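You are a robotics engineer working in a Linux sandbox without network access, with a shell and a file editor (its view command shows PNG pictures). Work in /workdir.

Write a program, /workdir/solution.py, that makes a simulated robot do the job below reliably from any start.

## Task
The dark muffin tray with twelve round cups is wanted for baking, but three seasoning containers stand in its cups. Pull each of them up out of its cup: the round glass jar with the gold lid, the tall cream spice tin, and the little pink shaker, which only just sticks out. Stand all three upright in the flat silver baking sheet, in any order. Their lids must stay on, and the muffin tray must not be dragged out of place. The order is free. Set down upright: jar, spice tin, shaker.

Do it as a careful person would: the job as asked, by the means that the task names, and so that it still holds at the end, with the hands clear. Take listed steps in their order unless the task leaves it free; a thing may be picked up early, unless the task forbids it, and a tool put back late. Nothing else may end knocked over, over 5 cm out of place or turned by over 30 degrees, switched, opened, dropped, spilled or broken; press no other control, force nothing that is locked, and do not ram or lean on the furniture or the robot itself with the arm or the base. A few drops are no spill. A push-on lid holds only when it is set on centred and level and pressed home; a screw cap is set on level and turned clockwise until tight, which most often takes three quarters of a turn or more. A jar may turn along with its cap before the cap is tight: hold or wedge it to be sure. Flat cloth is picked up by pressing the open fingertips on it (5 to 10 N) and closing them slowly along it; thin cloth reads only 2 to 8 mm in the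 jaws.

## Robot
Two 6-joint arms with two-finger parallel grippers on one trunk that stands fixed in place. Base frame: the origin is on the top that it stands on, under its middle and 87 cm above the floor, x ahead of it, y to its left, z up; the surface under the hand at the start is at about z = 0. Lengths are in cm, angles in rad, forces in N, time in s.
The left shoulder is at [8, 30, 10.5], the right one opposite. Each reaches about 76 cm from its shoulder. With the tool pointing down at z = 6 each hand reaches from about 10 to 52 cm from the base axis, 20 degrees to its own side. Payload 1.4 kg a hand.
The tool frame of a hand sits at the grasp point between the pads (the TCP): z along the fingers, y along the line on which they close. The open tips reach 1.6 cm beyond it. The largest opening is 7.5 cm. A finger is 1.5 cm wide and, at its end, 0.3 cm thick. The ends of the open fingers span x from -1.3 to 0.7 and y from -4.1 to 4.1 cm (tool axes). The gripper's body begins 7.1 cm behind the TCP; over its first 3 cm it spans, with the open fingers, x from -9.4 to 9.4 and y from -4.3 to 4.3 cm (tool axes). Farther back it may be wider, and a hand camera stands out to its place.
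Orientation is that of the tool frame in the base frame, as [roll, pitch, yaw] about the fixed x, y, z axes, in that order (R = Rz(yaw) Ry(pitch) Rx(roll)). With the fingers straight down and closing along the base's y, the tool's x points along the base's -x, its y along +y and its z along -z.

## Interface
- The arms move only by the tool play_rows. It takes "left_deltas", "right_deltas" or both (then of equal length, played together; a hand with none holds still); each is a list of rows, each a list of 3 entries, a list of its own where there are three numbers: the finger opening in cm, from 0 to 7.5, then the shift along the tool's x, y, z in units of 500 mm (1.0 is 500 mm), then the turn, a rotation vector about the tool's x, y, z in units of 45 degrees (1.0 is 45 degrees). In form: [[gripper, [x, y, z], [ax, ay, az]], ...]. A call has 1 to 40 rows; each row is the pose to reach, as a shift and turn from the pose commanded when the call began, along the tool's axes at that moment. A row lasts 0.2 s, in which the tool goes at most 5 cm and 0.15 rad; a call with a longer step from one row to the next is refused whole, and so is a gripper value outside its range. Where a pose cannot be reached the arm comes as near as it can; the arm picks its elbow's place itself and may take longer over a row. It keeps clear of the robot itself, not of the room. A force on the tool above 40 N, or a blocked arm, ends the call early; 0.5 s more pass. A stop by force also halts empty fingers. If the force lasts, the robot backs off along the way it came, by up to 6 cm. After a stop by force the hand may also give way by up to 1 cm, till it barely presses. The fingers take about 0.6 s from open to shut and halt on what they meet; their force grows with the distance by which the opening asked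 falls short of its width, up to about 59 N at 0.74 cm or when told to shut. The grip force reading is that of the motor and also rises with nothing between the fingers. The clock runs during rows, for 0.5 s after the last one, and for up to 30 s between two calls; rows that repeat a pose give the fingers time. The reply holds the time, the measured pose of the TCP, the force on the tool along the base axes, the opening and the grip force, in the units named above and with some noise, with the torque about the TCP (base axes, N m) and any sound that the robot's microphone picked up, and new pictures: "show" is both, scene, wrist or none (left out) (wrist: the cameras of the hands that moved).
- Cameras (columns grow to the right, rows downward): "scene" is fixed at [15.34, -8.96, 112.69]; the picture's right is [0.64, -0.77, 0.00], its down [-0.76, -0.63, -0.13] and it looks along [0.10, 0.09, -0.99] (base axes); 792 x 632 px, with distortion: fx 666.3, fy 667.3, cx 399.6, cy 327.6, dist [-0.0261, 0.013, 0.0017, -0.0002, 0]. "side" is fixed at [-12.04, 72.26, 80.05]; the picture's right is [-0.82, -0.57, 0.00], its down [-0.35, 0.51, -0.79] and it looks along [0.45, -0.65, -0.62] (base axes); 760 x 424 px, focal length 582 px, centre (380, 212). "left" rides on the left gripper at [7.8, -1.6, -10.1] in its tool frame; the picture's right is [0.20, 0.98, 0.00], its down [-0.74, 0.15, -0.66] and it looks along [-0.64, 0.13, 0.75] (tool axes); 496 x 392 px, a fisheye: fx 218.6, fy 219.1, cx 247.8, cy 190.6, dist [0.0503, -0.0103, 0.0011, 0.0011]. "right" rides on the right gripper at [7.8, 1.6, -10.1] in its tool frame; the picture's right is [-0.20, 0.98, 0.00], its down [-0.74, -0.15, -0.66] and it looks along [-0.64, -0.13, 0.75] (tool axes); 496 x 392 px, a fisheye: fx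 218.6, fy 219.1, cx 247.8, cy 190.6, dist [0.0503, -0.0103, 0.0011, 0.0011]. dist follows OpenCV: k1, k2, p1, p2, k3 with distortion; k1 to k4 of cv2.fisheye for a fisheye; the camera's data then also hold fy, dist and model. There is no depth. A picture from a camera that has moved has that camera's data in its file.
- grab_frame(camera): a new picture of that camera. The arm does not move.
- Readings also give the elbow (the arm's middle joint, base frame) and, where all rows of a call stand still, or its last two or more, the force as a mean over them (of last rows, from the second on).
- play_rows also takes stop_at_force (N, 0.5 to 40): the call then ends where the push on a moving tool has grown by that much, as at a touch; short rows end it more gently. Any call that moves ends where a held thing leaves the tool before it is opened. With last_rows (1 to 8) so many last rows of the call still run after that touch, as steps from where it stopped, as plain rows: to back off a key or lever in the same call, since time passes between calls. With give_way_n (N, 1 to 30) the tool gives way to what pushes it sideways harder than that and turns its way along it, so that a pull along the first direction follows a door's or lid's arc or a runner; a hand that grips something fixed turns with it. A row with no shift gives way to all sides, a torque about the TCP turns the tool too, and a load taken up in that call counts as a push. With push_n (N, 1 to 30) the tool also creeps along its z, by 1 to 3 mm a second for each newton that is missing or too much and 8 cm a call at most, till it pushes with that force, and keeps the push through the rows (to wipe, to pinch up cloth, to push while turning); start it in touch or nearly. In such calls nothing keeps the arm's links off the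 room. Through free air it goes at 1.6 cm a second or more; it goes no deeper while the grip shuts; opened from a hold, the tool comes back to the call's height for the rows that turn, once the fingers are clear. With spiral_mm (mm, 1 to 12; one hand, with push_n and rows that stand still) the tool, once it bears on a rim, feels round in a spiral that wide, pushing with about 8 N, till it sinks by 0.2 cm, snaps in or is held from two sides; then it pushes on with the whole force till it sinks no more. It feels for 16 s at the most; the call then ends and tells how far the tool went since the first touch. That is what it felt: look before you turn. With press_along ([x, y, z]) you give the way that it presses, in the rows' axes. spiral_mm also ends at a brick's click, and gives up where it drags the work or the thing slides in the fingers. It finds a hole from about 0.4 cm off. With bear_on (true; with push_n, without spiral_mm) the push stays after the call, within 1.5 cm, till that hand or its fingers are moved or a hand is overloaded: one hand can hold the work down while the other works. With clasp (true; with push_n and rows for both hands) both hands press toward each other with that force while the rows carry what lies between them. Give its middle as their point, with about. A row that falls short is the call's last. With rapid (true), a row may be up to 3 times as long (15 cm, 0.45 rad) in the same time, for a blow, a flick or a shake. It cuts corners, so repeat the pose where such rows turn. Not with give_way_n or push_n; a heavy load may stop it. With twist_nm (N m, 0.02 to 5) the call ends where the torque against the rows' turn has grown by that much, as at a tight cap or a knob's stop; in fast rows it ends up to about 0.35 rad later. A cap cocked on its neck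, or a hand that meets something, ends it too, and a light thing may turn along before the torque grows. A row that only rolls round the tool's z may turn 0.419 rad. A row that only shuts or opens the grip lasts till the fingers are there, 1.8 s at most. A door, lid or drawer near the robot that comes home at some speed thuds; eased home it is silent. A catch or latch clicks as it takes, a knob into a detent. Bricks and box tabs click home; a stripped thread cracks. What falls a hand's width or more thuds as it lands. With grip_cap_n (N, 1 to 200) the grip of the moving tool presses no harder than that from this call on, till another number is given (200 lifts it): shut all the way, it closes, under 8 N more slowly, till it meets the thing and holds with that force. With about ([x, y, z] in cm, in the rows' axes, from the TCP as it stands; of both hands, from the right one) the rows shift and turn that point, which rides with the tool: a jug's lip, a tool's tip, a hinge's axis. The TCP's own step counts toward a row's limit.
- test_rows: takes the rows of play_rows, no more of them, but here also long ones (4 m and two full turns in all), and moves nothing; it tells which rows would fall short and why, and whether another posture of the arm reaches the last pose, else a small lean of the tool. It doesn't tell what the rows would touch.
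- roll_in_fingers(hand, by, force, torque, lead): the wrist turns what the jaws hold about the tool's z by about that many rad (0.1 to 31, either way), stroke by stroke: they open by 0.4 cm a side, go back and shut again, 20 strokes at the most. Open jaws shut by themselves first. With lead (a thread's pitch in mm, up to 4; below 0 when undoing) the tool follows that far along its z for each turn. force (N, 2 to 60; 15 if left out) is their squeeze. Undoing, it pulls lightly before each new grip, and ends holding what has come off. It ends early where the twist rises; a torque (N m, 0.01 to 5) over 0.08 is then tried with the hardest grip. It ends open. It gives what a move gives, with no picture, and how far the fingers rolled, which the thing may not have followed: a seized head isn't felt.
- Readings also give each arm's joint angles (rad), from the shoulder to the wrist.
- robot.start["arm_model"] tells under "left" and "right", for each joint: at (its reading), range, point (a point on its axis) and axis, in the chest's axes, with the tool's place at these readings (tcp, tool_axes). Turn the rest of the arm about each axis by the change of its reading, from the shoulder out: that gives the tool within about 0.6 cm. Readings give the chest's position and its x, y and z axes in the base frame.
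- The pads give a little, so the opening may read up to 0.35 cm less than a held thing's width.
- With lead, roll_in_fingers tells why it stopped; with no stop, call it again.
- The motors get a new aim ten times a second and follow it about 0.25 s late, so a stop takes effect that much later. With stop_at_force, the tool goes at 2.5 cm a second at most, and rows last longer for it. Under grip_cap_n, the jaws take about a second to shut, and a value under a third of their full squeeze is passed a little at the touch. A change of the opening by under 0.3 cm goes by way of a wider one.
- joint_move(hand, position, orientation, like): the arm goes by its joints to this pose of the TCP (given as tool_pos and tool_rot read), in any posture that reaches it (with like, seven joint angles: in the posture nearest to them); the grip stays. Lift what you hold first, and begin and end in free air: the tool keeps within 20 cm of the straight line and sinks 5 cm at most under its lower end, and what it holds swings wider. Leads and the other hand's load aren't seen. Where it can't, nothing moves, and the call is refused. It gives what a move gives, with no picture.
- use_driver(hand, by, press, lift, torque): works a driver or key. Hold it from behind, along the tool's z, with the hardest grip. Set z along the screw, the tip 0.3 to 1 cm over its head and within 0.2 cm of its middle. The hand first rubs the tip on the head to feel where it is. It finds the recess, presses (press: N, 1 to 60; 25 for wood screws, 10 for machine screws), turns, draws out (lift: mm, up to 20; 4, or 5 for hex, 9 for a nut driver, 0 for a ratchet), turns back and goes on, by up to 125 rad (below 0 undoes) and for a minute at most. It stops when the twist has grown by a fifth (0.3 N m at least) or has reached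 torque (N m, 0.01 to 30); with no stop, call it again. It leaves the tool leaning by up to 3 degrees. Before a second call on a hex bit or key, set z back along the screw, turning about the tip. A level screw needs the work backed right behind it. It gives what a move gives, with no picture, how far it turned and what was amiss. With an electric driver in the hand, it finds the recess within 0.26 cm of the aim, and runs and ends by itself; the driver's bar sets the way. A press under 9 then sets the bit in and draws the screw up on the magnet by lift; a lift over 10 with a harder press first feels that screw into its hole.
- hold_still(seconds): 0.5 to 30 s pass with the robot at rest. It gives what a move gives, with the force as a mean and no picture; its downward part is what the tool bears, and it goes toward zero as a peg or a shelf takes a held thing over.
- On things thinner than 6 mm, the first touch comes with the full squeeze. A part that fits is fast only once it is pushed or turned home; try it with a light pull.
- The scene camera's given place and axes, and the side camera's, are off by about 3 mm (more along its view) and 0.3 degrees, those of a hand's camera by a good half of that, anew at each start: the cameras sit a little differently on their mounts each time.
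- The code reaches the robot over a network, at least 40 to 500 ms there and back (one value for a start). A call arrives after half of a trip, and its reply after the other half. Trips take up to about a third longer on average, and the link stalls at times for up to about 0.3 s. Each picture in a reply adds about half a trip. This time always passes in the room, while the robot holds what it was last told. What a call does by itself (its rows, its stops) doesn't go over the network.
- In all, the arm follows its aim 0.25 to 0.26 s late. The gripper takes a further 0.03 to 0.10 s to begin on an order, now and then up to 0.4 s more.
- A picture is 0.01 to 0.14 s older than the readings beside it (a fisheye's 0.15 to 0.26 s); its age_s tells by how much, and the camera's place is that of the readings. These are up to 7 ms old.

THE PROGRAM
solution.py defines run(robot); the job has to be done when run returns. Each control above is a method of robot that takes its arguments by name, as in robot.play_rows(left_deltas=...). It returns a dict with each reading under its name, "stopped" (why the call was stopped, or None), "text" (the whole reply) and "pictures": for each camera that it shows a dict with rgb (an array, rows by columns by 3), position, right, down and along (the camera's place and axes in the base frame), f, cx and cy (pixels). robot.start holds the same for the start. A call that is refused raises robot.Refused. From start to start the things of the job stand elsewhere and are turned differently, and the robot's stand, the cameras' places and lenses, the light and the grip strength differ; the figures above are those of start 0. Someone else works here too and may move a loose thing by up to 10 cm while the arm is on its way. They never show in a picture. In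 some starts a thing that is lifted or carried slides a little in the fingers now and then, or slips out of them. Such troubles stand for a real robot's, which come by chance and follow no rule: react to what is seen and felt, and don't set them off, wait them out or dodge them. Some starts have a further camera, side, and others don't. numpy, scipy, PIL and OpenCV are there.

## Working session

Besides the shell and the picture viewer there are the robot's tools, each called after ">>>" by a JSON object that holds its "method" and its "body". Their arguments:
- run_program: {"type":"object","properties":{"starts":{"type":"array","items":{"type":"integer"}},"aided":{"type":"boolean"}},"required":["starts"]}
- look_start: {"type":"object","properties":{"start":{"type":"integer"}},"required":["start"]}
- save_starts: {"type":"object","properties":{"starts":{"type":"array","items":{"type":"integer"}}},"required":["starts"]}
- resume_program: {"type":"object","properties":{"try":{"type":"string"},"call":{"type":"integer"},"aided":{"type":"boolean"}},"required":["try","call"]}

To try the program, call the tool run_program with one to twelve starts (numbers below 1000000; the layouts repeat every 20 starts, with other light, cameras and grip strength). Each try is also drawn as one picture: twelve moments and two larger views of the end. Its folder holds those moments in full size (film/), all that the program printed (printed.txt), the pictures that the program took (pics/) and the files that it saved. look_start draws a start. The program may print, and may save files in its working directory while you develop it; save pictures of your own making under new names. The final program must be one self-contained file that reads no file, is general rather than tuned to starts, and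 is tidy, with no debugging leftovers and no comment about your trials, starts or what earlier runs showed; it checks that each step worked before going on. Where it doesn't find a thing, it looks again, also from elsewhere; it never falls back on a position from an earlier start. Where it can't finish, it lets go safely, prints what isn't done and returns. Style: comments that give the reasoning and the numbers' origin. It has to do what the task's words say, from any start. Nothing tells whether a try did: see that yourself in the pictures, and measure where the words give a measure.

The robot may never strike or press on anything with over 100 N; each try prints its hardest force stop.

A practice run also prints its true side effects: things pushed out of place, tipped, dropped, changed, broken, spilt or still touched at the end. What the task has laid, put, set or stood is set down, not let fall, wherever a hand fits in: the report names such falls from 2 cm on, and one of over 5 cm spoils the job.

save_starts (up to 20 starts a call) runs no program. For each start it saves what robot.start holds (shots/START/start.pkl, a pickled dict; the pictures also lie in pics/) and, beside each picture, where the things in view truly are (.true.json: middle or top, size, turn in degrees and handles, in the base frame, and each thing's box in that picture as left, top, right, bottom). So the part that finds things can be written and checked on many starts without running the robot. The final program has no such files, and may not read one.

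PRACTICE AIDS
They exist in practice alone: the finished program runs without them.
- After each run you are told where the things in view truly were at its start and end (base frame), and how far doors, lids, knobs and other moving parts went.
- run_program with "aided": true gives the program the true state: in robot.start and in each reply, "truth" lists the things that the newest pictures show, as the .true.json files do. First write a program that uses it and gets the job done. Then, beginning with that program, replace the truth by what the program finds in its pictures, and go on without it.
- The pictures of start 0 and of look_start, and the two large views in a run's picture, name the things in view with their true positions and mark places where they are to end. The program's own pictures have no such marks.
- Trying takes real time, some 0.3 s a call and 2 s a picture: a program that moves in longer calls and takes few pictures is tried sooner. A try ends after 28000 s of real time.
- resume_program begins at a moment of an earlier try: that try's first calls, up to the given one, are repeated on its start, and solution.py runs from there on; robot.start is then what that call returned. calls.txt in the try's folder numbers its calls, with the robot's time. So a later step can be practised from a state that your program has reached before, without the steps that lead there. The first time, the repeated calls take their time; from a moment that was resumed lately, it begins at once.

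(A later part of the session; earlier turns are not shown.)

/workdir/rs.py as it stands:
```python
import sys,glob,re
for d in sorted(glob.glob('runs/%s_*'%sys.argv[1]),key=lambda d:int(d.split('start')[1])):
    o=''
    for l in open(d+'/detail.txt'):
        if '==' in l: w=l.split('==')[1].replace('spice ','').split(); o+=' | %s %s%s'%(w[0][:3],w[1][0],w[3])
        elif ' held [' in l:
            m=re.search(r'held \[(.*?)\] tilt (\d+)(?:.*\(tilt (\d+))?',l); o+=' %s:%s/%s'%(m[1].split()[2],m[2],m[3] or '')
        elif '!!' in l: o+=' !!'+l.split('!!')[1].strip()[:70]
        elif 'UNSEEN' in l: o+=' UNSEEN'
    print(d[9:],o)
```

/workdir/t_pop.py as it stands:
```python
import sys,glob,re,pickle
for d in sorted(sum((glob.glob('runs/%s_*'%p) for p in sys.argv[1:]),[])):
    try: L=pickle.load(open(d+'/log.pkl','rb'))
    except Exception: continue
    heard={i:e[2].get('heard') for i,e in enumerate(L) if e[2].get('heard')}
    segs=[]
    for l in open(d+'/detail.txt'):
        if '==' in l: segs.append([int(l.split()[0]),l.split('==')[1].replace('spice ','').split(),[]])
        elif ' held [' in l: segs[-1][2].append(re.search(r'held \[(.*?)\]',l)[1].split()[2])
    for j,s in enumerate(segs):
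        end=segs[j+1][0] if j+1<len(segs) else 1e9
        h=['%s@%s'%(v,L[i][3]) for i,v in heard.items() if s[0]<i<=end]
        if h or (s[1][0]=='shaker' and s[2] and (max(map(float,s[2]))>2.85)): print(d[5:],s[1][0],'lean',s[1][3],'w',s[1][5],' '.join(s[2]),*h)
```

>>> {"method": "run_program", "body": {"starts": [160,161,162,163,164,165,166,167,168,169,170,171], "aided": true}}

```text
start 160: the program ran to its end; ended at 240 s after 97 calls; force stops 0; side effects: none; picture: runs/032_start160/film.png
truly, at the start (base frame, cm): clove jar middle [21.8, -13.1, 7.9], turned 180.0 degrees; baking sheet top [39.0, 28.7, 0.4], turned 30.0 degrees; flowered spice tin middle [38.3, -21.1, 7.5], turned -180.0 degrees; salt shaker middle [30.0, -5.1, 2.5], turned 180.0 degrees; spice tin lid middle [38.3, -21.1, 12.4], turned -180.0 degrees; baking tray middle [39.0, 28.7, 0.9], turned 30.0 degrees; muffin tin middle [30.0, -17.1, 1.6], turned -90.0 degrees; clove jar lid middle [22.0, -13.1, 12.4], turned 180.0 degrees; salt shaker lid middle [30.0, -5.1, 4.9], turned 180.0 degrees
truly, at the end (base frame, cm): clove jar middle [40.4, 28.6, 5.3], turned -105.0 degrees; baking sheet top [39.0, 28.7, 0.4], turned 30.0 degrees; flowered spice tin middle [29.5, 25.9, 5.0], turned -113.0 degrees; salt shaker middle [31.3, 15.7, 2.5], turned 135.0 degrees; spice tin lid middle [29.5, 25.9, 9.8], turned -113.0 degrees; clove jar lid middle [40.4, 28.6, 9.8], turned -105.0 degrees

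start 161: the program ran to its end; ended at 509 s after 151 calls; force stops 0; side effects: none; picture: runs/032_start161/film.png
truly, at the start (base frame, cm): clove jar middle [27.8, -6.0, 7.9], turned 180.0 degrees; baking sheet top [43.6, 31.9, 0.4], turned -35.0 degrees; flowered spice tin middle [44.3, -14.0, 7.5], turned -180.0 degrees; salt shaker middle [36.0, 2.0, 2.5], turned 180.0 degrees; baking tray middle [43.6, 31.9, 0.9], turned -35.0 degrees; spice tin lid middle [44.3, -14.0, 12.4], turned -180.0 degrees; muffin tin middle [36.0, -10.0, 1.6], turned -90.0 degrees; clove jar lid middle [28.0, -6.0, 12.4], turned 180.0 degrees; salt shaker lid middle [36.0, 2.0, 4.9], turned 180.0 degrees
truly, at the end (base frame, cm): clove jar middle [44.1, 23.3, 5.3], turned -95.0 degrees; baking sheet top [43.6, 31.9, 0.4], turned -35.0 degrees; flowered spice tin middle [43.8, 34.7, 5.0], turned -174.0 degrees; salt shaker middle [31.9, 33.6, 2.5], turned -144.0 degrees; salt shaker lid middle [31.8, 33.6, 4.9], turned -144.0 degrees; spice tin lid middle [43.8, 34.7, 9.8], turned -174.0 degrees
Trouble: the tray or the sheet has been moved.
Trouble: the tray or the sheet has been moved.

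start 162: the program ran to its end; ended at 345 s after 125 calls; force stops 0; side effects: none; picture: runs/032_start162/film.png
truly, at the start (base frame, cm): clove jar middle [44.0, 11.0, 7.9], turned 0.0 degrees; baking sheet top [30.9, -26.0, 0.4], turned -100.0 degrees; flowered spice tin middle [27.5, 19.0, 7.5], turned 0.0 degrees; salt shaker middle [35.8, 3.0, 2.5], turned 0.0 degrees; baking tray middle [30.9, -26.0, 0.9], turned -100.0 degrees; spice tin lid middle [27.5, 19.0, 12.4], turned 0.0 degrees; clove jar lid middle [43.8, 11.0, 12.4], turned 0.0 degrees; muffin tin middle [35.8, 15.0, 1.6], turned 90.0 degrees; salt shaker lid middle [35.8, 3.0, 4.9], turned 0.0 degrees
truly, at the end (base frame, cm): clove jar middle [36.5, -24.3, 5.3], turned 9.0 degrees; baking sheet top [30.9, -26.0, 0.4], turned -100.0 degrees; flowered spice tin middle [28.8, -15.5, 5.0], turned -64.0 degrees; salt shaker middle [25.9, -27.2, 2.5], turned -21.0 degrees; salt shaker lid middle [25.9, -27.2, 4.9], turned -21.0 degrees; baking tray middle [30.9, -26.0, 0.9], turned -100.0 degrees; clove jar lid middle [36.5, -24.3, 9.8], turned 9.0 degrees
Trouble: the jar has slid down too far to be carried on.

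start 163: the program ran to its end; ended at 237 s after 100 calls; force stops 0; side effects: none; picture: runs/032_start163/film.png
truly, at the start (base frame, cm): clove jar middle [16.8, -2.0, 7.9], turned 180.0 degrees; baking sheet top [33.9, 36.0, 0.4], turned 96.0 degrees; flowered spice tin middle [33.3, -10.0, 7.5], turned -180.0 degrees; salt shaker middle [25.0, 6.0, 2.5], turned 180.0 degrees; baking tray middle [33.9, 36.0, 0.9], turned 96.0 degrees; spice tin lid middle [33.3, -10.0, 12.4], turned -180.0 degrees; salt shaker lid middle [25.0, 6.0, 4.9], turned 180.0 degrees; muffin tin middle [25.0, -6.0, 1.6], turned -90.0 degrees; clove jar lid middle [17.0, -2.0, 12.4], turned 180.0 degrees
truly, at the end (base frame, cm): clove jar middle [33.5, 25.3, 5.3], turned -97.0 degrees; baking sheet top [33.9, 36.0, 0.4], turned 96.0 degrees; flowered spice tin middle [36.6, 36.7, 5.0], turned -170.0 degrees; salt shaker middle [26.6, 37.0, 2.5], turned -115.0 degrees; salt shaker lid middle [26.6, 37.0, 4.9], turned -115.0 degrees; spice tin lid middle [36.6, 36.7, 9.8], turned -170.0 degrees; baking tray middle [33.9, 36.0, 0.9], turned 96.0 degrees; clove jar lid middle [33.5, 25.3, 9.8], turned -97.0 degrees

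start 164: the program ran to its end; ended at 257 s after 94 calls; force stops 0; side effects: none; picture: runs/032_start164/film.png
truly, at the start (base frame, cm): clove jar middle [25.7, -11.0, 7.9], turned 180.0 degrees; baking sheet top [35.9, 23.4, 0.4], turned -5.0 degrees; flowered spice tin middle [42.2, -19.0, 7.5], turned -180.0 degrees; salt shaker middle [33.9, -3.0, 2.5], turned 180.0 degrees; spice tin lid middle [42.2, -19.0, 12.4], turned -180.0 degrees; baking tray middle [35.9, 23.4, 0.9], turned -5.0 degrees; muffin tin middle [33.9, -15.0, 1.6], turned -90.0 degrees; clove jar lid middle [25.9, -11.0, 12.4], turned 180.0 degrees; salt shaker lid middle [33.9, -3.0, 4.9], turned 180.0 degrees
truly, at the end (base frame, cm): clove jar middle [36.1, 18.2, 5.3], turned -144.0 degrees; baking sheet top [35.9, 23.4, 0.4], turned -5.0 degrees; flowered spice tin middle [26.7, 24.0, 5.0], turned -120.0 degrees; salt shaker middle [21.9, 16.2, 2.5], turned -124.0 degrees; spice tin lid middle [26.7, 24.0, 9.8], turned -120.0 degrees

start 165: the program ran to its end; ended at 228 s after 95 calls; force stops 0; side effects: none; picture: runs/032_start165/film.png
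truly, at the start (base frame, cm): clove jar middle [21.8, -24.4, 7.9], turned 180.0 degrees; baking sheet top [43.4, 13.7, 0.4], turned -13.0 degrees; flowered spice tin middle [38.3, -32.4, 7.5], turned -180.0 degrees; salt shaker middle [30.0, -16.4, 2.5], turned 180.0 degrees; spice tin lid middle [38.3, -32.4, 12.4], turned -180.0 degrees; salt shaker lid middle [30.0, -16.4, 4.9], turned 180.0 degrees; muffin tin middle [30.0, -28.4, 1.6], turned -90.0 degrees; clove jar lid middle [22.0, -24.4, 12.4], turned 180.0 degrees; baking tray middle [43.4, 13.7, 0.9], turned -13.0 degrees
truly, at the end (base frame, cm): clove jar middle [36.9, 19.8, 5.3], turned -128.0 degrees; baking sheet top [43.4, 13.7, 0.4], turned -13.0 degrees; flowered spice tin middle [46.0, 11.0, 5.0], turned -117.0 degrees; salt shaker middle [35.6, 7.1, 2.5], turned -127.0 degrees; muffin tin middle [30.1, -28.5, 1.6], turned -90.0 degrees

start 166: the program ran to its end; ended at 238 s after 97 calls; force stops 0; side effects: none; picture: runs/032_start166/film.png
truly, at the start (base frame, cm): clove jar middle [32.4, -6.0, 7.9], turned 180.0 degrees; baking sheet top [36.9, 30.0, 0.4], turned -8.0 degrees; flowered spice tin middle [48.9, -14.0, 7.5], turned -180.0 degrees; salt shaker middle [40.6, 2.0, 2.5], turned 180.0 degrees; baking tray middle [36.9, 30.0, 0.9], turned -8.0 degrees; spice tin lid middle [48.9, -14.0, 12.4], turned -180.0 degrees; muffin tin middle [40.6, -10.0, 1.6], turned -90.0 degrees; clove jar lid middle [32.6, -6.0, 12.4], turned 180.0 degrees; salt shaker lid middle [40.6, 2.0, 4.9], turned 180.0 degrees
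truly, at the end (base frame, cm): clove jar middle [37.2, 25.7, 5.3], turned -142.0 degrees; baking sheet top [36.9, 30.0, 0.4], turned -8.0 degrees; flowered spice tin middle [24.2, 25.4, 5.0], turned -106.0 degrees; salt shaker middle [28.5, 33.8, 2.5], turned -140.0 degrees; salt shaker lid middle [28.5, 33.8, 4.9], turned -140.0 degrees; spice tin lid middle [24.2, 25.4, 9.8], turned -106.0 degrees; clove jar lid middle [37.2, 25.7, 9.8], turned -142.0 degrees; baking tray middle [36.9, 30.0, 0.9], turned -8.0 degrees

start 167: the program ran to its end; ended at 256 s after 98 calls; force stops 0; side effects: none; picture: runs/032_start167/film.png
truly, at the start (base frame, cm): clove jar middle [21.8, -17.1, 7.9], turned 180.0 degrees; baking sheet top [36.7, 24.8, 0.4], turned -19.0 degrees; flowered spice tin middle [38.3, -25.1, 7.5], turned -180.0 degrees; salt shaker middle [30.0, -9.1, 2.5], turned 180.0 degrees; spice tin lid middle [38.3, -25.1, 12.4], turned -180.0 degrees; baking tray middle [36.7, 24.8, 0.9], turned -19.0 degrees; muffin tin middle [30.0, -21.1, 1.6], turned -90.0 degrees; clove jar lid middle [22.0, -17.1, 12.4], turned 180.0 degrees; salt shaker lid middle [30.0, -9.1, 4.9], turned 180.0 degrees
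truly, at the end (base frame, cm): clove jar middle [35.0, 25.0, 5.3], turned -103.0 degrees; baking sheet top [36.7, 24.8, 0.4], turned -19.0 degrees; flowered spice tin middle [24.2, 22.8, 5.0], turned -110.0 degrees; salt shaker middle [40.9, 15.5, 2.5], turned -143.0 degrees; spice tin lid middle [24.2, 22.8, 9.8], turned -110.0 degrees; clove jar lid middle [35.0, 25.0, 9.8], turned -103.0 degrees

start 168: the program ran to its end; ended at 341 s after 118 calls; force stops 0; side effects: none; picture: runs/032_start168/film.png
truly, at the start (base frame, cm): clove jar middle [34.5, -6.0, 7.9], turned 180.0 degrees; baking sheet top [42.0, 31.8, 0.4], turned -180.0 degrees; flowered spice tin middle [51.0, -14.0, 7.5], turned -180.0 degrees; salt shaker middle [42.7, 2.0, 2.5], turned 180.0 degrees; baking tray middle [42.0, 31.8, 0.9], turned -180.0 degrees; spice tin lid middle [51.0, -14.0, 12.4], turned -180.0 degrees; muffin tin middle [42.7, -10.0, 1.6], turned -90.0 degrees; clove jar lid middle [34.7, -6.0, 12.4], turned 180.0 degrees; salt shaker lid middle [42.7, 2.0, 4.9], turned 180.0 degrees
truly, at the end (base frame, cm): clove jar middle [40.3, 34.0, 5.3], turned 176.0 degrees; baking sheet top [42.0, 31.8, 0.4], turned -180.0 degrees; flowered spice tin middle [32.9, 27.6, 5.0], turned -112.0 degrees; salt shaker middle [44.7, 24.6, 2.5], turned -143.0 degrees; spice tin lid middle [32.9, 27.6, 9.8], turned -112.0 degrees; clove jar lid middle [40.3, 34.0, 9.8], turned 176.0 degrees
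Trouble: the jar has slid down too far to be carried on.
Trouble: the left hand was stopped: stopped in row 5 (left hand): the held thing left the tool; the commanded pose is now the measured one.

start 169: the program ran to its end; ended at 283 s after 99 calls; force stops 0; side effects: none; picture: runs/032_start169/film.png
truly, at the start (base frame, cm): clove jar middle [41.9, 11.0, 7.9], turned 0.0 degrees; baking sheet top [33.5, -32.2, 0.4], turned 2.0 degrees; flowered spice tin middle [25.4, 19.0, 7.5], turned 0.0 degrees; salt shaker middle [33.7, 3.0, 2.5], turned 0.0 degrees; baking tray middle [33.5, -32.2, 0.9], turned 2.0 degrees; spice tin lid middle [25.4, 19.0, 12.4], turned 0.0 degrees; clove jar lid middle [41.7, 11.0, 12.4], turned 0.0 degrees; muffin tin middle [33.7, 15.0, 1.6], turned 90.0 degrees; salt shaker lid middle [33.7, 3.0, 4.9], turned 0.0 degrees
truly, at the end (base frame, cm): clove jar middle [34.1, -34.0, 5.3], turned -85.0 degrees; baking sheet top [33.5, -32.2, 0.4], turned 2.0 degrees; flowered spice tin middle [22.9, -28.3, 5.0], turned -75.0 degrees; salt shaker middle [37.6, -24.2, 2.5], turned -35.0 degrees; spice tin lid middle [22.9, -28.3, 9.8], turned -75.0 degrees; clove jar lid middle [34.1, -34.0, 9.8], turned -85.0 degrees; baking tray middle [33.5, -32.2, 0.9], turned 2.0 degrees

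start 170: the program ran to its end; ended at 265 s after 98 calls; force stops 0; side effects: none; picture: runs/032_start170/film.png
truly, at the start (base frame, cm): clove jar middle [21.8, 13.3, 7.9], turned 180.0 degrees; baking sheet top [41.3, 52.7, 0.4], turned -136.0 degrees; flowered spice tin middle [38.3, 5.3, 7.5], turned -180.0 degrees; salt shaker middle [30.0, 21.3, 2.5], turned 180.0 degrees; salt shaker lid middle [30.0, 21.3, 4.9], turned 180.0 degrees; clove jar lid middle [22.0, 13.3, 12.4], turned 180.0 degrees; spice tin lid middle [38.3, 5.3, 12.4], turned -180.0 degrees; muffin tin middle [30.0, 9.3, 1.6], turned -90.0 degrees; baking tray middle [41.3, 52.7, 0.9], turned -136.0 degrees
truly, at the end (base frame, cm): clove jar middle [43.0, 54.6, 5.3], turned -100.0 degrees; baking sheet top [41.3, 52.7, 0.4], turned -136.0 degrees; flowered spice tin middle [31.7, 48.0, 5.0], turned -153.0 degrees; salt shaker middle [36.8, 38.3, 2.5], turned -150.0 degrees; spice tin lid middle [31.7, 48.0, 9.8], turned -153.0 degrees; clove jar lid middle [43.0, 54.6, 9.8], turned -100.0 degrees; salt shaker lid middle [36.8, 38.3, 4.9], turned -150.0 degrees; baking tray middle [41.3, 52.7, 0.9], turned -136.0 degrees

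start 171: the program ran to its end; ended at 225 s after 95 calls; force stops 0; side effects: none; picture: runs/032_start171/film.png
truly, at the start (base frame, cm): clove jar middle [35.1, -16.0, 7.9], turned 180.0 degrees; baking sheet top [34.9, 17.8, 0.4], turned 8.0 degrees; flowered spice tin middle [51.6, -24.0, 7.5], turned -180.0 degrees; salt shaker middle [43.3, -8.0, 2.5], turned 180.0 degrees; spice tin lid middle [51.6, -24.0, 12.4], turned -180.0 degrees; clove jar lid middle [35.3, -16.0, 12.4], turned 180.0 degrees; muffin tin middle [43.3, -20.0, 1.6], turned -90.0 degrees; baking tray middle [34.9, 17.8, 0.9], turned 8.0 degrees; salt shaker lid middle [43.3, -8.0, 4.9], turned 180.0 degrees
truly, at the end (base frame, cm): clove jar middle [24.3, 21.1, 5.3], turned -140.0 degrees; baking sheet top [34.9, 17.8, 0.4], turned 8.0 degrees; flowered spice tin middle [40.1, 14.4, 5.0], turned -128.0 degrees; salt shaker middle [29.4, 11.6, 2.5], turned -117.0 degrees; clove jar lid middle [24.3, 21.1, 9.8], turned -140.0 degrees
```

```bash
cd /workdir && export OMP_NUM_THREADS=1 && python rs.py 032 | sed 's/!!Trouble: the [a-z ]* has slid down too far to be carried on./!!/g'; python t_pop.py 032; grep -E "tray|==|!!|close|FAILED" runs/032_start161/detail.txt | cut -c1-170; echo; sed -n '/== jar/,/== sha/p' runs/032_start168/detail.txt | cut -c1-190 | head -70
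```

```text
start160  | jar l45 4.9:2/2 4.8:2/2 4.8:1/1 4.8:1/1 4.6:3/1 4.6:5/1 4.6:6/1 4.9:2/1 | tin r39 3.1:0/0 3.:0/0 2.9:0/0 2.9:0/0 3.:1/0 2.9:0/0 2.9:1/0 | sha l10 2.5:2/0 2.6:0/2 2.6:0/2
start161  | tin l50 3.4:0/0 3.4:0/0 3.4:1/1 3.4:1/0 3.3:1/0 3.4:2/0 3.2:2/0 3.2:2/0 | jar l43 !!Trouble: the tray or the sheet has been moved. | jar l40 5.2:2/1 5.2:2/1 5.2:1/0 5.7:2/1 5.7:1/1 5.6:4/1 5.6:6/4 | sha l15 !!Trouble: the tray or the sheet has been moved. | sha l30 2.4:1/0 2.5:2/0 2.6:0/1 2.5:1/1
start162  | tin l29 3.2:1/0 3.3:3/2 3.3:2/1 3.2:2/1 3.3:1/0 | jar r41 5.:4/1 8.1:3/2 !! 8.1:2/2 8.:2/2 8.1:2/2 8.1:0/0 8.1:1/0 | sha r16 2.4:1/0 2.4:1/1 2.6:3/4 2.7:2/4 | jar r39 4.9:1/0 4.9:1/1 4.9:1/0 4.9:1/1 4.7:5/0 4.6:4/1 4.9:1/0
start163  | tin l30 3.4:0/1 3.3:2/1 3.3:3/1 3.2:3/2 3.3:2/1 3.2:1/1 3.5:1/1 | jar l40 4.8:2/2 4.8:1/2 4.8:2/1 4.8:1/1 4.6:5/1 4.6:6/0 4.6:7/0 | sha l15 2.5:3/0 2.5:1/0 2.6:1/2 2.7:1/2
start164  | jar l44 5.:3/3 5.:3/3 5.1:2/2 4.9:2/1 4.8:2/0 4.8:4/0 | tin r34 2.9:1/2 2.9:0/2 2.8:2/2 2.8:1/2 2.8:1/1 2.7:1/1 2.7:1/1 | sha r25 2.4:2/0 2.5:0/0 2.6:2/0
start165  | sha r15 2.6:2/0 2.7:0/0 2.7:0/1 2.6:0/1 | jar l44 5.:3/2 5.:3/2 5.:2/2 4.8:4/1 4.8:3/1 4.8:3/0 4.8:3/0 4.9:4/0 | tin r29 3.4:3/3 3.2:3/2 3.1:1/1 3.1:0/0 3.1:1/1 3.1:2/0
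start166  | jar l39 5.1:2/2 5.1:2/2 5.1:1/1 4.9:3/0 4.9:4/0 4.8:6/1 | sha l14 2.5:2/0 2.5:1/0 2.5:0/1 2.5:1/2 | tin r35 3.1:2/1 3.:3/1 3.:2/1 2.9:2/1 2.9:2/1 2.8:1/2
start167  | jar l44 5.:3/3 5.:2/2 5.:2/2 5.:2/2 4.8:3/1 4.7:5/0 4.7:6/0 4.7:8/1 | tin r29 3.3:1/2 3.2:3/2 3.1:3/2 3.:2/2 3.:2/2 3.:1/2 3.:1/2 | sha l20 2.4:0/0 2.5:1/0 2.5:0/0 2.5:1/0
start168  | jar l43 5.:3/3 7.9:3/2 !! 7.9:3/2 10.2:3/2 !!Trouble: the left hand was stopped: stopped in row 5 (left hand): the  | jar l14 4.7:71/71 4.7:60/60 4.7:44/44 4.7:24/23 4.7:1/1 4.7:0/0 | tin r44 3.1:1/0 3.:2/0 3.:2/0 2.9:3/0 2.9:2/0 2.8:2/0 2.8:0/1 | sha l15 2.6:2/0 2.9:3/4 3.1:2/4
start169  | jar r40 4.9:3/1 4.9:2/0 4.7:7/0 4.7:6/0 4.6:6/0 4.6:5/1 4.9:1/1 | tin l40 3.1:1/0 3.:1/0 2.8:0/0 2.8:2/1 2.8:2/1 2.8:0/0 | sha r20 2.5:1/0 2.5:0/0 2.5:0/1 2.5:0/1
start170  | tin l29 3.1:1/1 3.:0/2 3.:0/2 2.9:1/2 2.9:2/3 2.9:2/2 2.8:2/2 | jar l32 5.:1/2 4.9:2/2 4.9:0/2 4.9:0/2 4.9:0/2 4.9:0/2 4.8:4/2 4.7:4/2 4.9:1/1 | sha l14 2.4:1/0 2.5:0/0 2.6:1/0
start171  | sha r15 2.8:0/2 2.9:0/2 3.4:5/6 3.5:4/6 | jar r42 4.9:2/2 5.:2/2 4.8:1/2 4.7:1/1 4.7:2/2 4.8:1/2 4.9:0/0 | tin r29 4.9:1/2 5.:0/2 5.:1/2 5.:0/1 5.:1/2 5.:0/2 5.:0/2
032_start168 shaker lean 15 w 2.8 2.6 2.9 3.1
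032_start171 shaker lean 15 w 2.8 2.8 2.9 3.4 3.5
  5 survey look FAILED
  5 survey close jar q 0.00 [27.9  1.2  3. ] TRUE d[-0.1  8.  -0. ] ang 2 (tilt 2)
  6 survey close jar q 0.38 [27.1 -5.9  3.2] TRUE d[-0.2  0.4  0.1] ang 7 (tilt 2)
  9 survey close spice tin q 0.02 [ 43.4 -13.4   3.3] TRUE d[-0.6  1.   0.3] ang 6 (tilt 0)
 10 survey close spice tin q -0.06 [32.6 48.2  3. ] TRUE d[-11.1  58.3  -4.8] ang 90 (tilt 0)
 12 survey close spice tin q 0.00 [ 45.5 -16.7  11.7] TRUE d[ 0.  -0.5 -0.5] ang 158 (tilt 0)
 13 survey close spice tin q 0.00 [-1000.     0.     0.] TRUE d[-1044.4    14.8    -3. ] ang 0 (tilt 0)
 15 survey close spice tin q 0.06 [ 44.6 -14.9   3. ] TRUE d[ 0.2 -0.1  0.1] ang 0 (tilt 0)
 17 survey close spice tin q 0.00 [27.9  1.2  3. ] TRUE d[-16.6  16.    0.1] ang 0 (tilt 0)
 20 survey close spice tin q 0.16 [ 44.7 -14.7   3. ] TRUE d[0.3 0.1 0.1] ang 0 (tilt 0)
 23 survey close shaker q 0.37 [36.3  1.1  0.4] TRUE d[ 0.2 -0.1  0. ] ang 0 (tilt 0)
 23 survey tray [ 36.1 -10.8] sheet [41.6 32.2] -35
 28 over   == spice tin left lean 50 w 3.5 
 69 survey close jar q 0.00 [27.1 -5.9  3.3] TRUE d[-0.2  0.4  0.2] ang 7 (tilt 2)
 70 survey close jar q 0.39 [27.7 -6.4  3.3] TRUE d[-0.1  0.5  0.2] ang 0 (tilt 2)
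 72 survey close shaker q 0.42 [36.3  1.1  0.4] TRUE d[ 0.1 -0.  -0. ] ang 0 (tilt 0)
 72 survey tray [ 36.1 -10.9] sheet [41.6 32.2] -35
 72 survey == jar left lean 43 w 6.2 
 74 pre    !! Trouble: the tray or the sheet has been moved.
 78 survey close jar q 0.00 [27.7 -6.4  3.3] TRUE d[-0.1  0.5  0.3] ang 0 (tilt 2)
 79 survey close jar q 0.39 [27.7 -6.3  3.3] TRUE d[-0.1  0.6  0.3] ang 1 (tilt 2)
 81 survey close shaker q 0.39 [36.3  1.1  0.4] TRUE d[ 0.1 -0.   0. ] ang 0 (tilt 0)
 81 survey tray [ 36.1 -10.9] sheet [41.6 32.2] -35
 81 survey == jar left lean 40 w 6.2 
116 survey close shaker q 0.39 [36.2  1.1  0.4] TRUE d[ 0.1 -0.   0. ] ang 0 (tilt 0)
116 survey tray [ 36.1 -10.8] sheet [41.6 32.2] -35
116 survey == shaker left lean 15 w 2.8 
118 pre    !! Trouble: the tray or the sheet has been moved.
122 survey close shaker q 0.36 [36.2  1.1  0.4] TRUE d[ 0.1 -0.   0. ] ang 0 (tilt 0)
122 survey tray [ 36.1 -10.8] sheet [41.6 32.2] -35
122 survey == shaker left lean 30 w 2.8 
150 survey tray [ 36.1 -10.8] sheet [41.6 32.2] -35

  8 over   == jar left lean 43 w 6.2 
  9 over   r t70 [ 11.  -57.6  23.1] err [ 0.15 -0.05  0.13] 0.4 F [1.9, -1.7, 2.0] op 7.51 g 0.0  
 10 pre    l t78 [30.9  0.3 14.9] err [-0.09  0.22 -0.38] 0.4 F [-1.5, 3.1, -1.2] op 7.51 g 0.0  
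 12 pre    look 0.84 [ 0.27  0.06 -0.08] [ 0.3 -0.1  0. ]
 12 pre    thing q 0.44 TRUE d[ 0.1 -0.  -0.1] ang 0 (tilt 2)
 13 mid    l t84 [32.3 -2.6 11.8] err [-0.21 -0.01 -0.08] 0.7 F [-2.9, 3.8, -1.8] op 7.51 g 0.1  
 14 mid    look 0.79 [ 0.06  0.02 -0.02] [ 0.2  0.2 -0.1]
 14 mid    thing q 0.47 TRUE d[ 0.1  0.  -0.1] ang 0 (tilt 2)
 15 in     l t86 [34.1 -5.3  8.6] err [ 0.03  0.06 -0.08] 0.4 F [-0.4, 2.0, -0.2] op 7.51 g 0.0  
 16 in     l t88 [34.3 -6.1  8. ] err [-0.02 -0.11  0.1 ] 0.2 F [-1.5, 2.0, 0.3] op 7.51 g 0.1  
 17 grip   l t90 [34.4 -6.2  8. ] err [ 0.01 -0.08 -0.02] 0.2 F [-2.6, 3.6, -0.1] op 6.07 g 53.9  
 18 lift   l t92 [34.4 -6.  10.3] err [ 0.07  0.17 -0.49] 0.8 F [0.8, -0.3, -3.7] op 6.07 g 54.0  
 19 lift   held [ 0.  -0.3  5. ] tilt 3 TRUE d[0.1 0.2 0.1] ang 1 (tilt 3)
 20 carry  l t96 [34.1  1.3 11.1] err [ 0.03 -0.06  0.39] 1.0 F [2.4, -1.6, 1.7] op 6.01 g 54.3  
 21 carry  held [ 0.  -0.2  7.9] tilt 3 TRUE d[ 0.2  0.2 -0.1] ang 0 (tilt 2)
 21 carry  !! Trouble: the jar has slid down too far to be carried on.
 22 carry  held [ 0.1 -0.2  7.9] tilt 3 TRUE d[ 0.2  0.2 -0.1] ang 0 (tilt 2)
 23 lift   l t100 [34.1  1.4 13.4] err [-0.    0.1  -0.33] 0.4 F [-1.5, 1.7, -3.4] op 6.03 g 54.0  
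 24 lift   held [-0.  -0.1 10.2] tilt 3 TRUE d[ 0.3  0.2 -0.1] ang 0 (tilt 2)
 25 lift   l t103 [34.3  1.2 16.5] err [ 0.21 -0.25  0.52] 0.9 F [-3.2, 1.8, -2.4] op 0.0 g 37.0 stopped in row 5 (left hand): the held thing left the tool; the commanded pose is now the mea
 25 lift   !! Trouble: the left hand was stopped: stopped in row 5 (left hand): the held thing left the tool; the commanded pose is now the measured one.
 26 back   l t105 [34.3  1.2 16.4] err [-0.03  0.05 -0.07] 0.1 F [1.6, -0.3, 1.2] op 7.51 g 0.1  
 27 back   l t108 [30.3  6.9 23.4] err [ 0.04 -0.09 -0.07] 0.5 F [-0.3, -2.0, -1.7] op 7.51 g 0.0  
 28 survey l t116 [11.4 57.9 23.3] err [0.58 0.29 0.32] 0.9 F [-0.2, 0.8, 1.9] op 7.51 g 0.1  
 29 survey quick spice tin q 0.56 [ 50.8 -13.9   3.1] TRUE d[0.1 0.  0. ] ang 1 (tilt 0)
 29 survey quick shaker q 0.52 [42.5  1.8  0.4] TRUE d[0. 0. 0.] ang 0 (tilt 0)
 29 survey quick jar q 0.10 [33.3  0.9  3.2] TRUE d[-2.8 -2.1  2. ] ang 70 (tilt 72)
 30 survey l t130 [23.3 10.4 23.2] err [ 0.05 -0.05  0.19] 0.4 F [-0.4, 1.8, -2.1] op 7.51 g 0.0  
 31 survey look 0.67 [-0.26 -0.15  0.05] [-0.4 -0.3 -0. ]
 31 survey close jar q 0.49 [32.3  0.2  4.5] TRUE d[-0.  -0.1 -0.2] ang 1 (tilt 72)
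 31 survey tray [ 42.5 -10. ] sheet [41.7 32. ] 0
 31 survey    jar  [32.3  0.2  4.5] tilt 71 TRUE d[-0.  -0.1 -0.2] ang 1 (tilt 72)
 31 survey    spice tin  [ 50.8 -13.9   3.1] tilt 1 TRUE d[0.1 0.  0. ] ang 1 (tilt 0)
 31 survey    shaker  [42.5  1.8  0.4] tilt 0 TRUE d[0. 0. 0.] ang 0 (tilt 0)
 31 survey == jar left lean 14 w 6.2 
 32 pre    l t159 [36.2  5.6 16.1] err [-0.02  0.13 -0.11] 0.6 F [-3.5, 2.1, -1.2] op 7.51 g 0.0  
 34 pre    look 0.92 [ 0.13 -0.2   0.22] [ 0.1 -0.3  0.2]
 34 pre    thing q 0.32 TRUE d[-0.  -0.  -0.2] ang 1 (tilt 72)
 35 mid    l t165 [35.8  4.3 12. ] err [-0.1  -0.08  0.07] 0.5 F [1.1, -1.1, 0.4] op 7.51 g 0.0  
 36 mid    look 0.94 [0.1  0.05 0.03] [ 0.5 -0.   0.3]
 36 mid    thing q 0.36 TRUE d[-0.  -0.  -0.1] ang 2 (tilt 72)
 37 in     l t168 [35.6  3.4  7.6] err [0.04 0.07 0.06] 0.2 F [1.7, -0.9, 1.1] op 7.51 g 0.0  
 38 in     l t170 [35.4  3.1  6.8] err [-0.    0.03  0.18] 0.2 F [-0.6, 0.4, 0.6] op 7.51 g 0.1  
 39 grip   l t172 [35.5  3.   6.7] err [ 0.01 -0.1  -0.08] 0.3 F [-0.8, 2.0, -0.7] op 6.14 g 54.3  
 40 lift   l t174 [35.5  3.1  9.9] err [ 0.05  0.1  -0.49] 0.6 F [-1.5, 0.5, -3.6] op 6.14 g 54.1  
 41 lift   held [-0.6  0.3  4.7] tilt 71 TRUE d[-0.  0.  0.] ang 0 (tilt 71)
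 42 carry  l t177 [35.8 10.4 11.2] err [-0.24 -0.07  0.01] 0.7 F [3.3, -1.8, -1.1] op 6.14 g 54.0  
 43 carry  held [-0.5  0.2  4.7] tilt 60 TRUE d[0.1 0.2 0. ] ang 0 (tilt 60)
 44 carry  l t181 [35.9 18.2 10.1] err [-0.1   0.19 -0.04] 0.3 F [3.0, -1.8, -0.5] op 6.14 g 54.0  
 45 carry  held [-0.5  0.1  4.7] tilt 44 TRUE d[ 0.1  0.2 -0.1] ang 0 (tilt 44)
 46 carry  l t184 [36.6 25.5  9.9] err [-0.28 -0.3  -0.1 ] 0.8 F [0.3, -1.2, -1.3] op 6.14 g 53.7  
 47 carry  held [-0.5  0.1  4.7] tilt 24 TRUE d[ 0.2  0.3 -0.1] ang 0 (tilt 23)
 48 carry  l t188 [39.2 34.1  8.5] err [ 0.2   0.06 -0.29] 0.5 F [-0.6, 0.0, 1.3] op 6.14 g 53.6  
 49 carry  held [-0.5  0.1  4.7] tilt 1 TRUE d[ 0.1  0.3 -0.1] ang 0 (tilt 1)
 51 down   l t194 [39.2 33.9  6.8] err [ 0.05 -0.12  0.12] 0.3 F [-0.9, -0.4, -0.4] op 6.14 g 54.2  
 52 down   l t195 [39.1 33.9  6.4] err [-0.08  0.   -0.04] 0.0 F [0.6, 0.3, -0.1] op 6.14 g 53.9  
 53 down   l t197 [39.1 34.   6. ] err [-0.01  0.14  0.06] 0.3 F [-0.9, -1.0, -0.5] op 6.14 g 54.0  
 54 down   l t198 [39.2 33.9  5.7] err [ 0.12 -0.12  0.06] 0.3 F [0.8, -0.2, 0.4] op 6.14 g 54.3  
 55 down   l t200 [39.2 34.   5.2] err [ 0.    0.12 -0.03] 0.3 F [-0.8, 0.0, -0.5] op 6.14 g 53.5  
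 56 down   l t201 [39.4 34.   5. ] err [ 0.15 -0.01  0.16] 0.7 F [-1.3, -0.4, -1.4] op 6.14 g 53.9  
 57 down   l t202 [39.7 34.1  4.9] err [0.35 0.05 0.32] 0.8 F [-1.0, -0.4, 2.4] op 6.14 g 54.7  
 58 down   held [-0.5  0.2  4.7] tilt 0 TRUE d[ 0.1  0.2 -0.2] ang 0 (tilt 0)
 59 down   l t206 [39.7 34.1  4.9] err [-0.02 -0.01  0.03] 0.0 F [-0.4, -1.2, -2.2] op 7.51 g 0.1  
 60 back   l t209 [30.9 32.9  9.6] err [-0.09 -0.08 -0.17] 0.5 F [0.8, 1.4, -1.2] op 7.51 g 0.0  
 61 survey l t214 [10.9 58.  23.3] err [0.06 0.41 0.33] 0.3 F [1.1, -1.7, -2.0] op 7.51 g 0.2  
 62 survey quick jar q 0.52 [40.  34.   0.4] TRUE d[-0.1 -0.  -0.1] ang 0 (tilt 0)
 62 survey quick spice tin q 0.56 [ 50.8 -13.8   3.1] TRUE d[0.1 0.  0. ] ang 1 (tilt 0)
 62 survey quick shaker q 0.62 [42.5  1.9  0.4] TRUE d[0. 0. 0.] ang 0 (tilt 0)
 62 survey tray [ 42.5 -10. ] sheet [41.7 32. ] 0
 62 survey    jar  [40.  34.   0.4] tilt 0 TRUE d[-0.1 -0.  -0.1] ang 0 (tilt 0)
```

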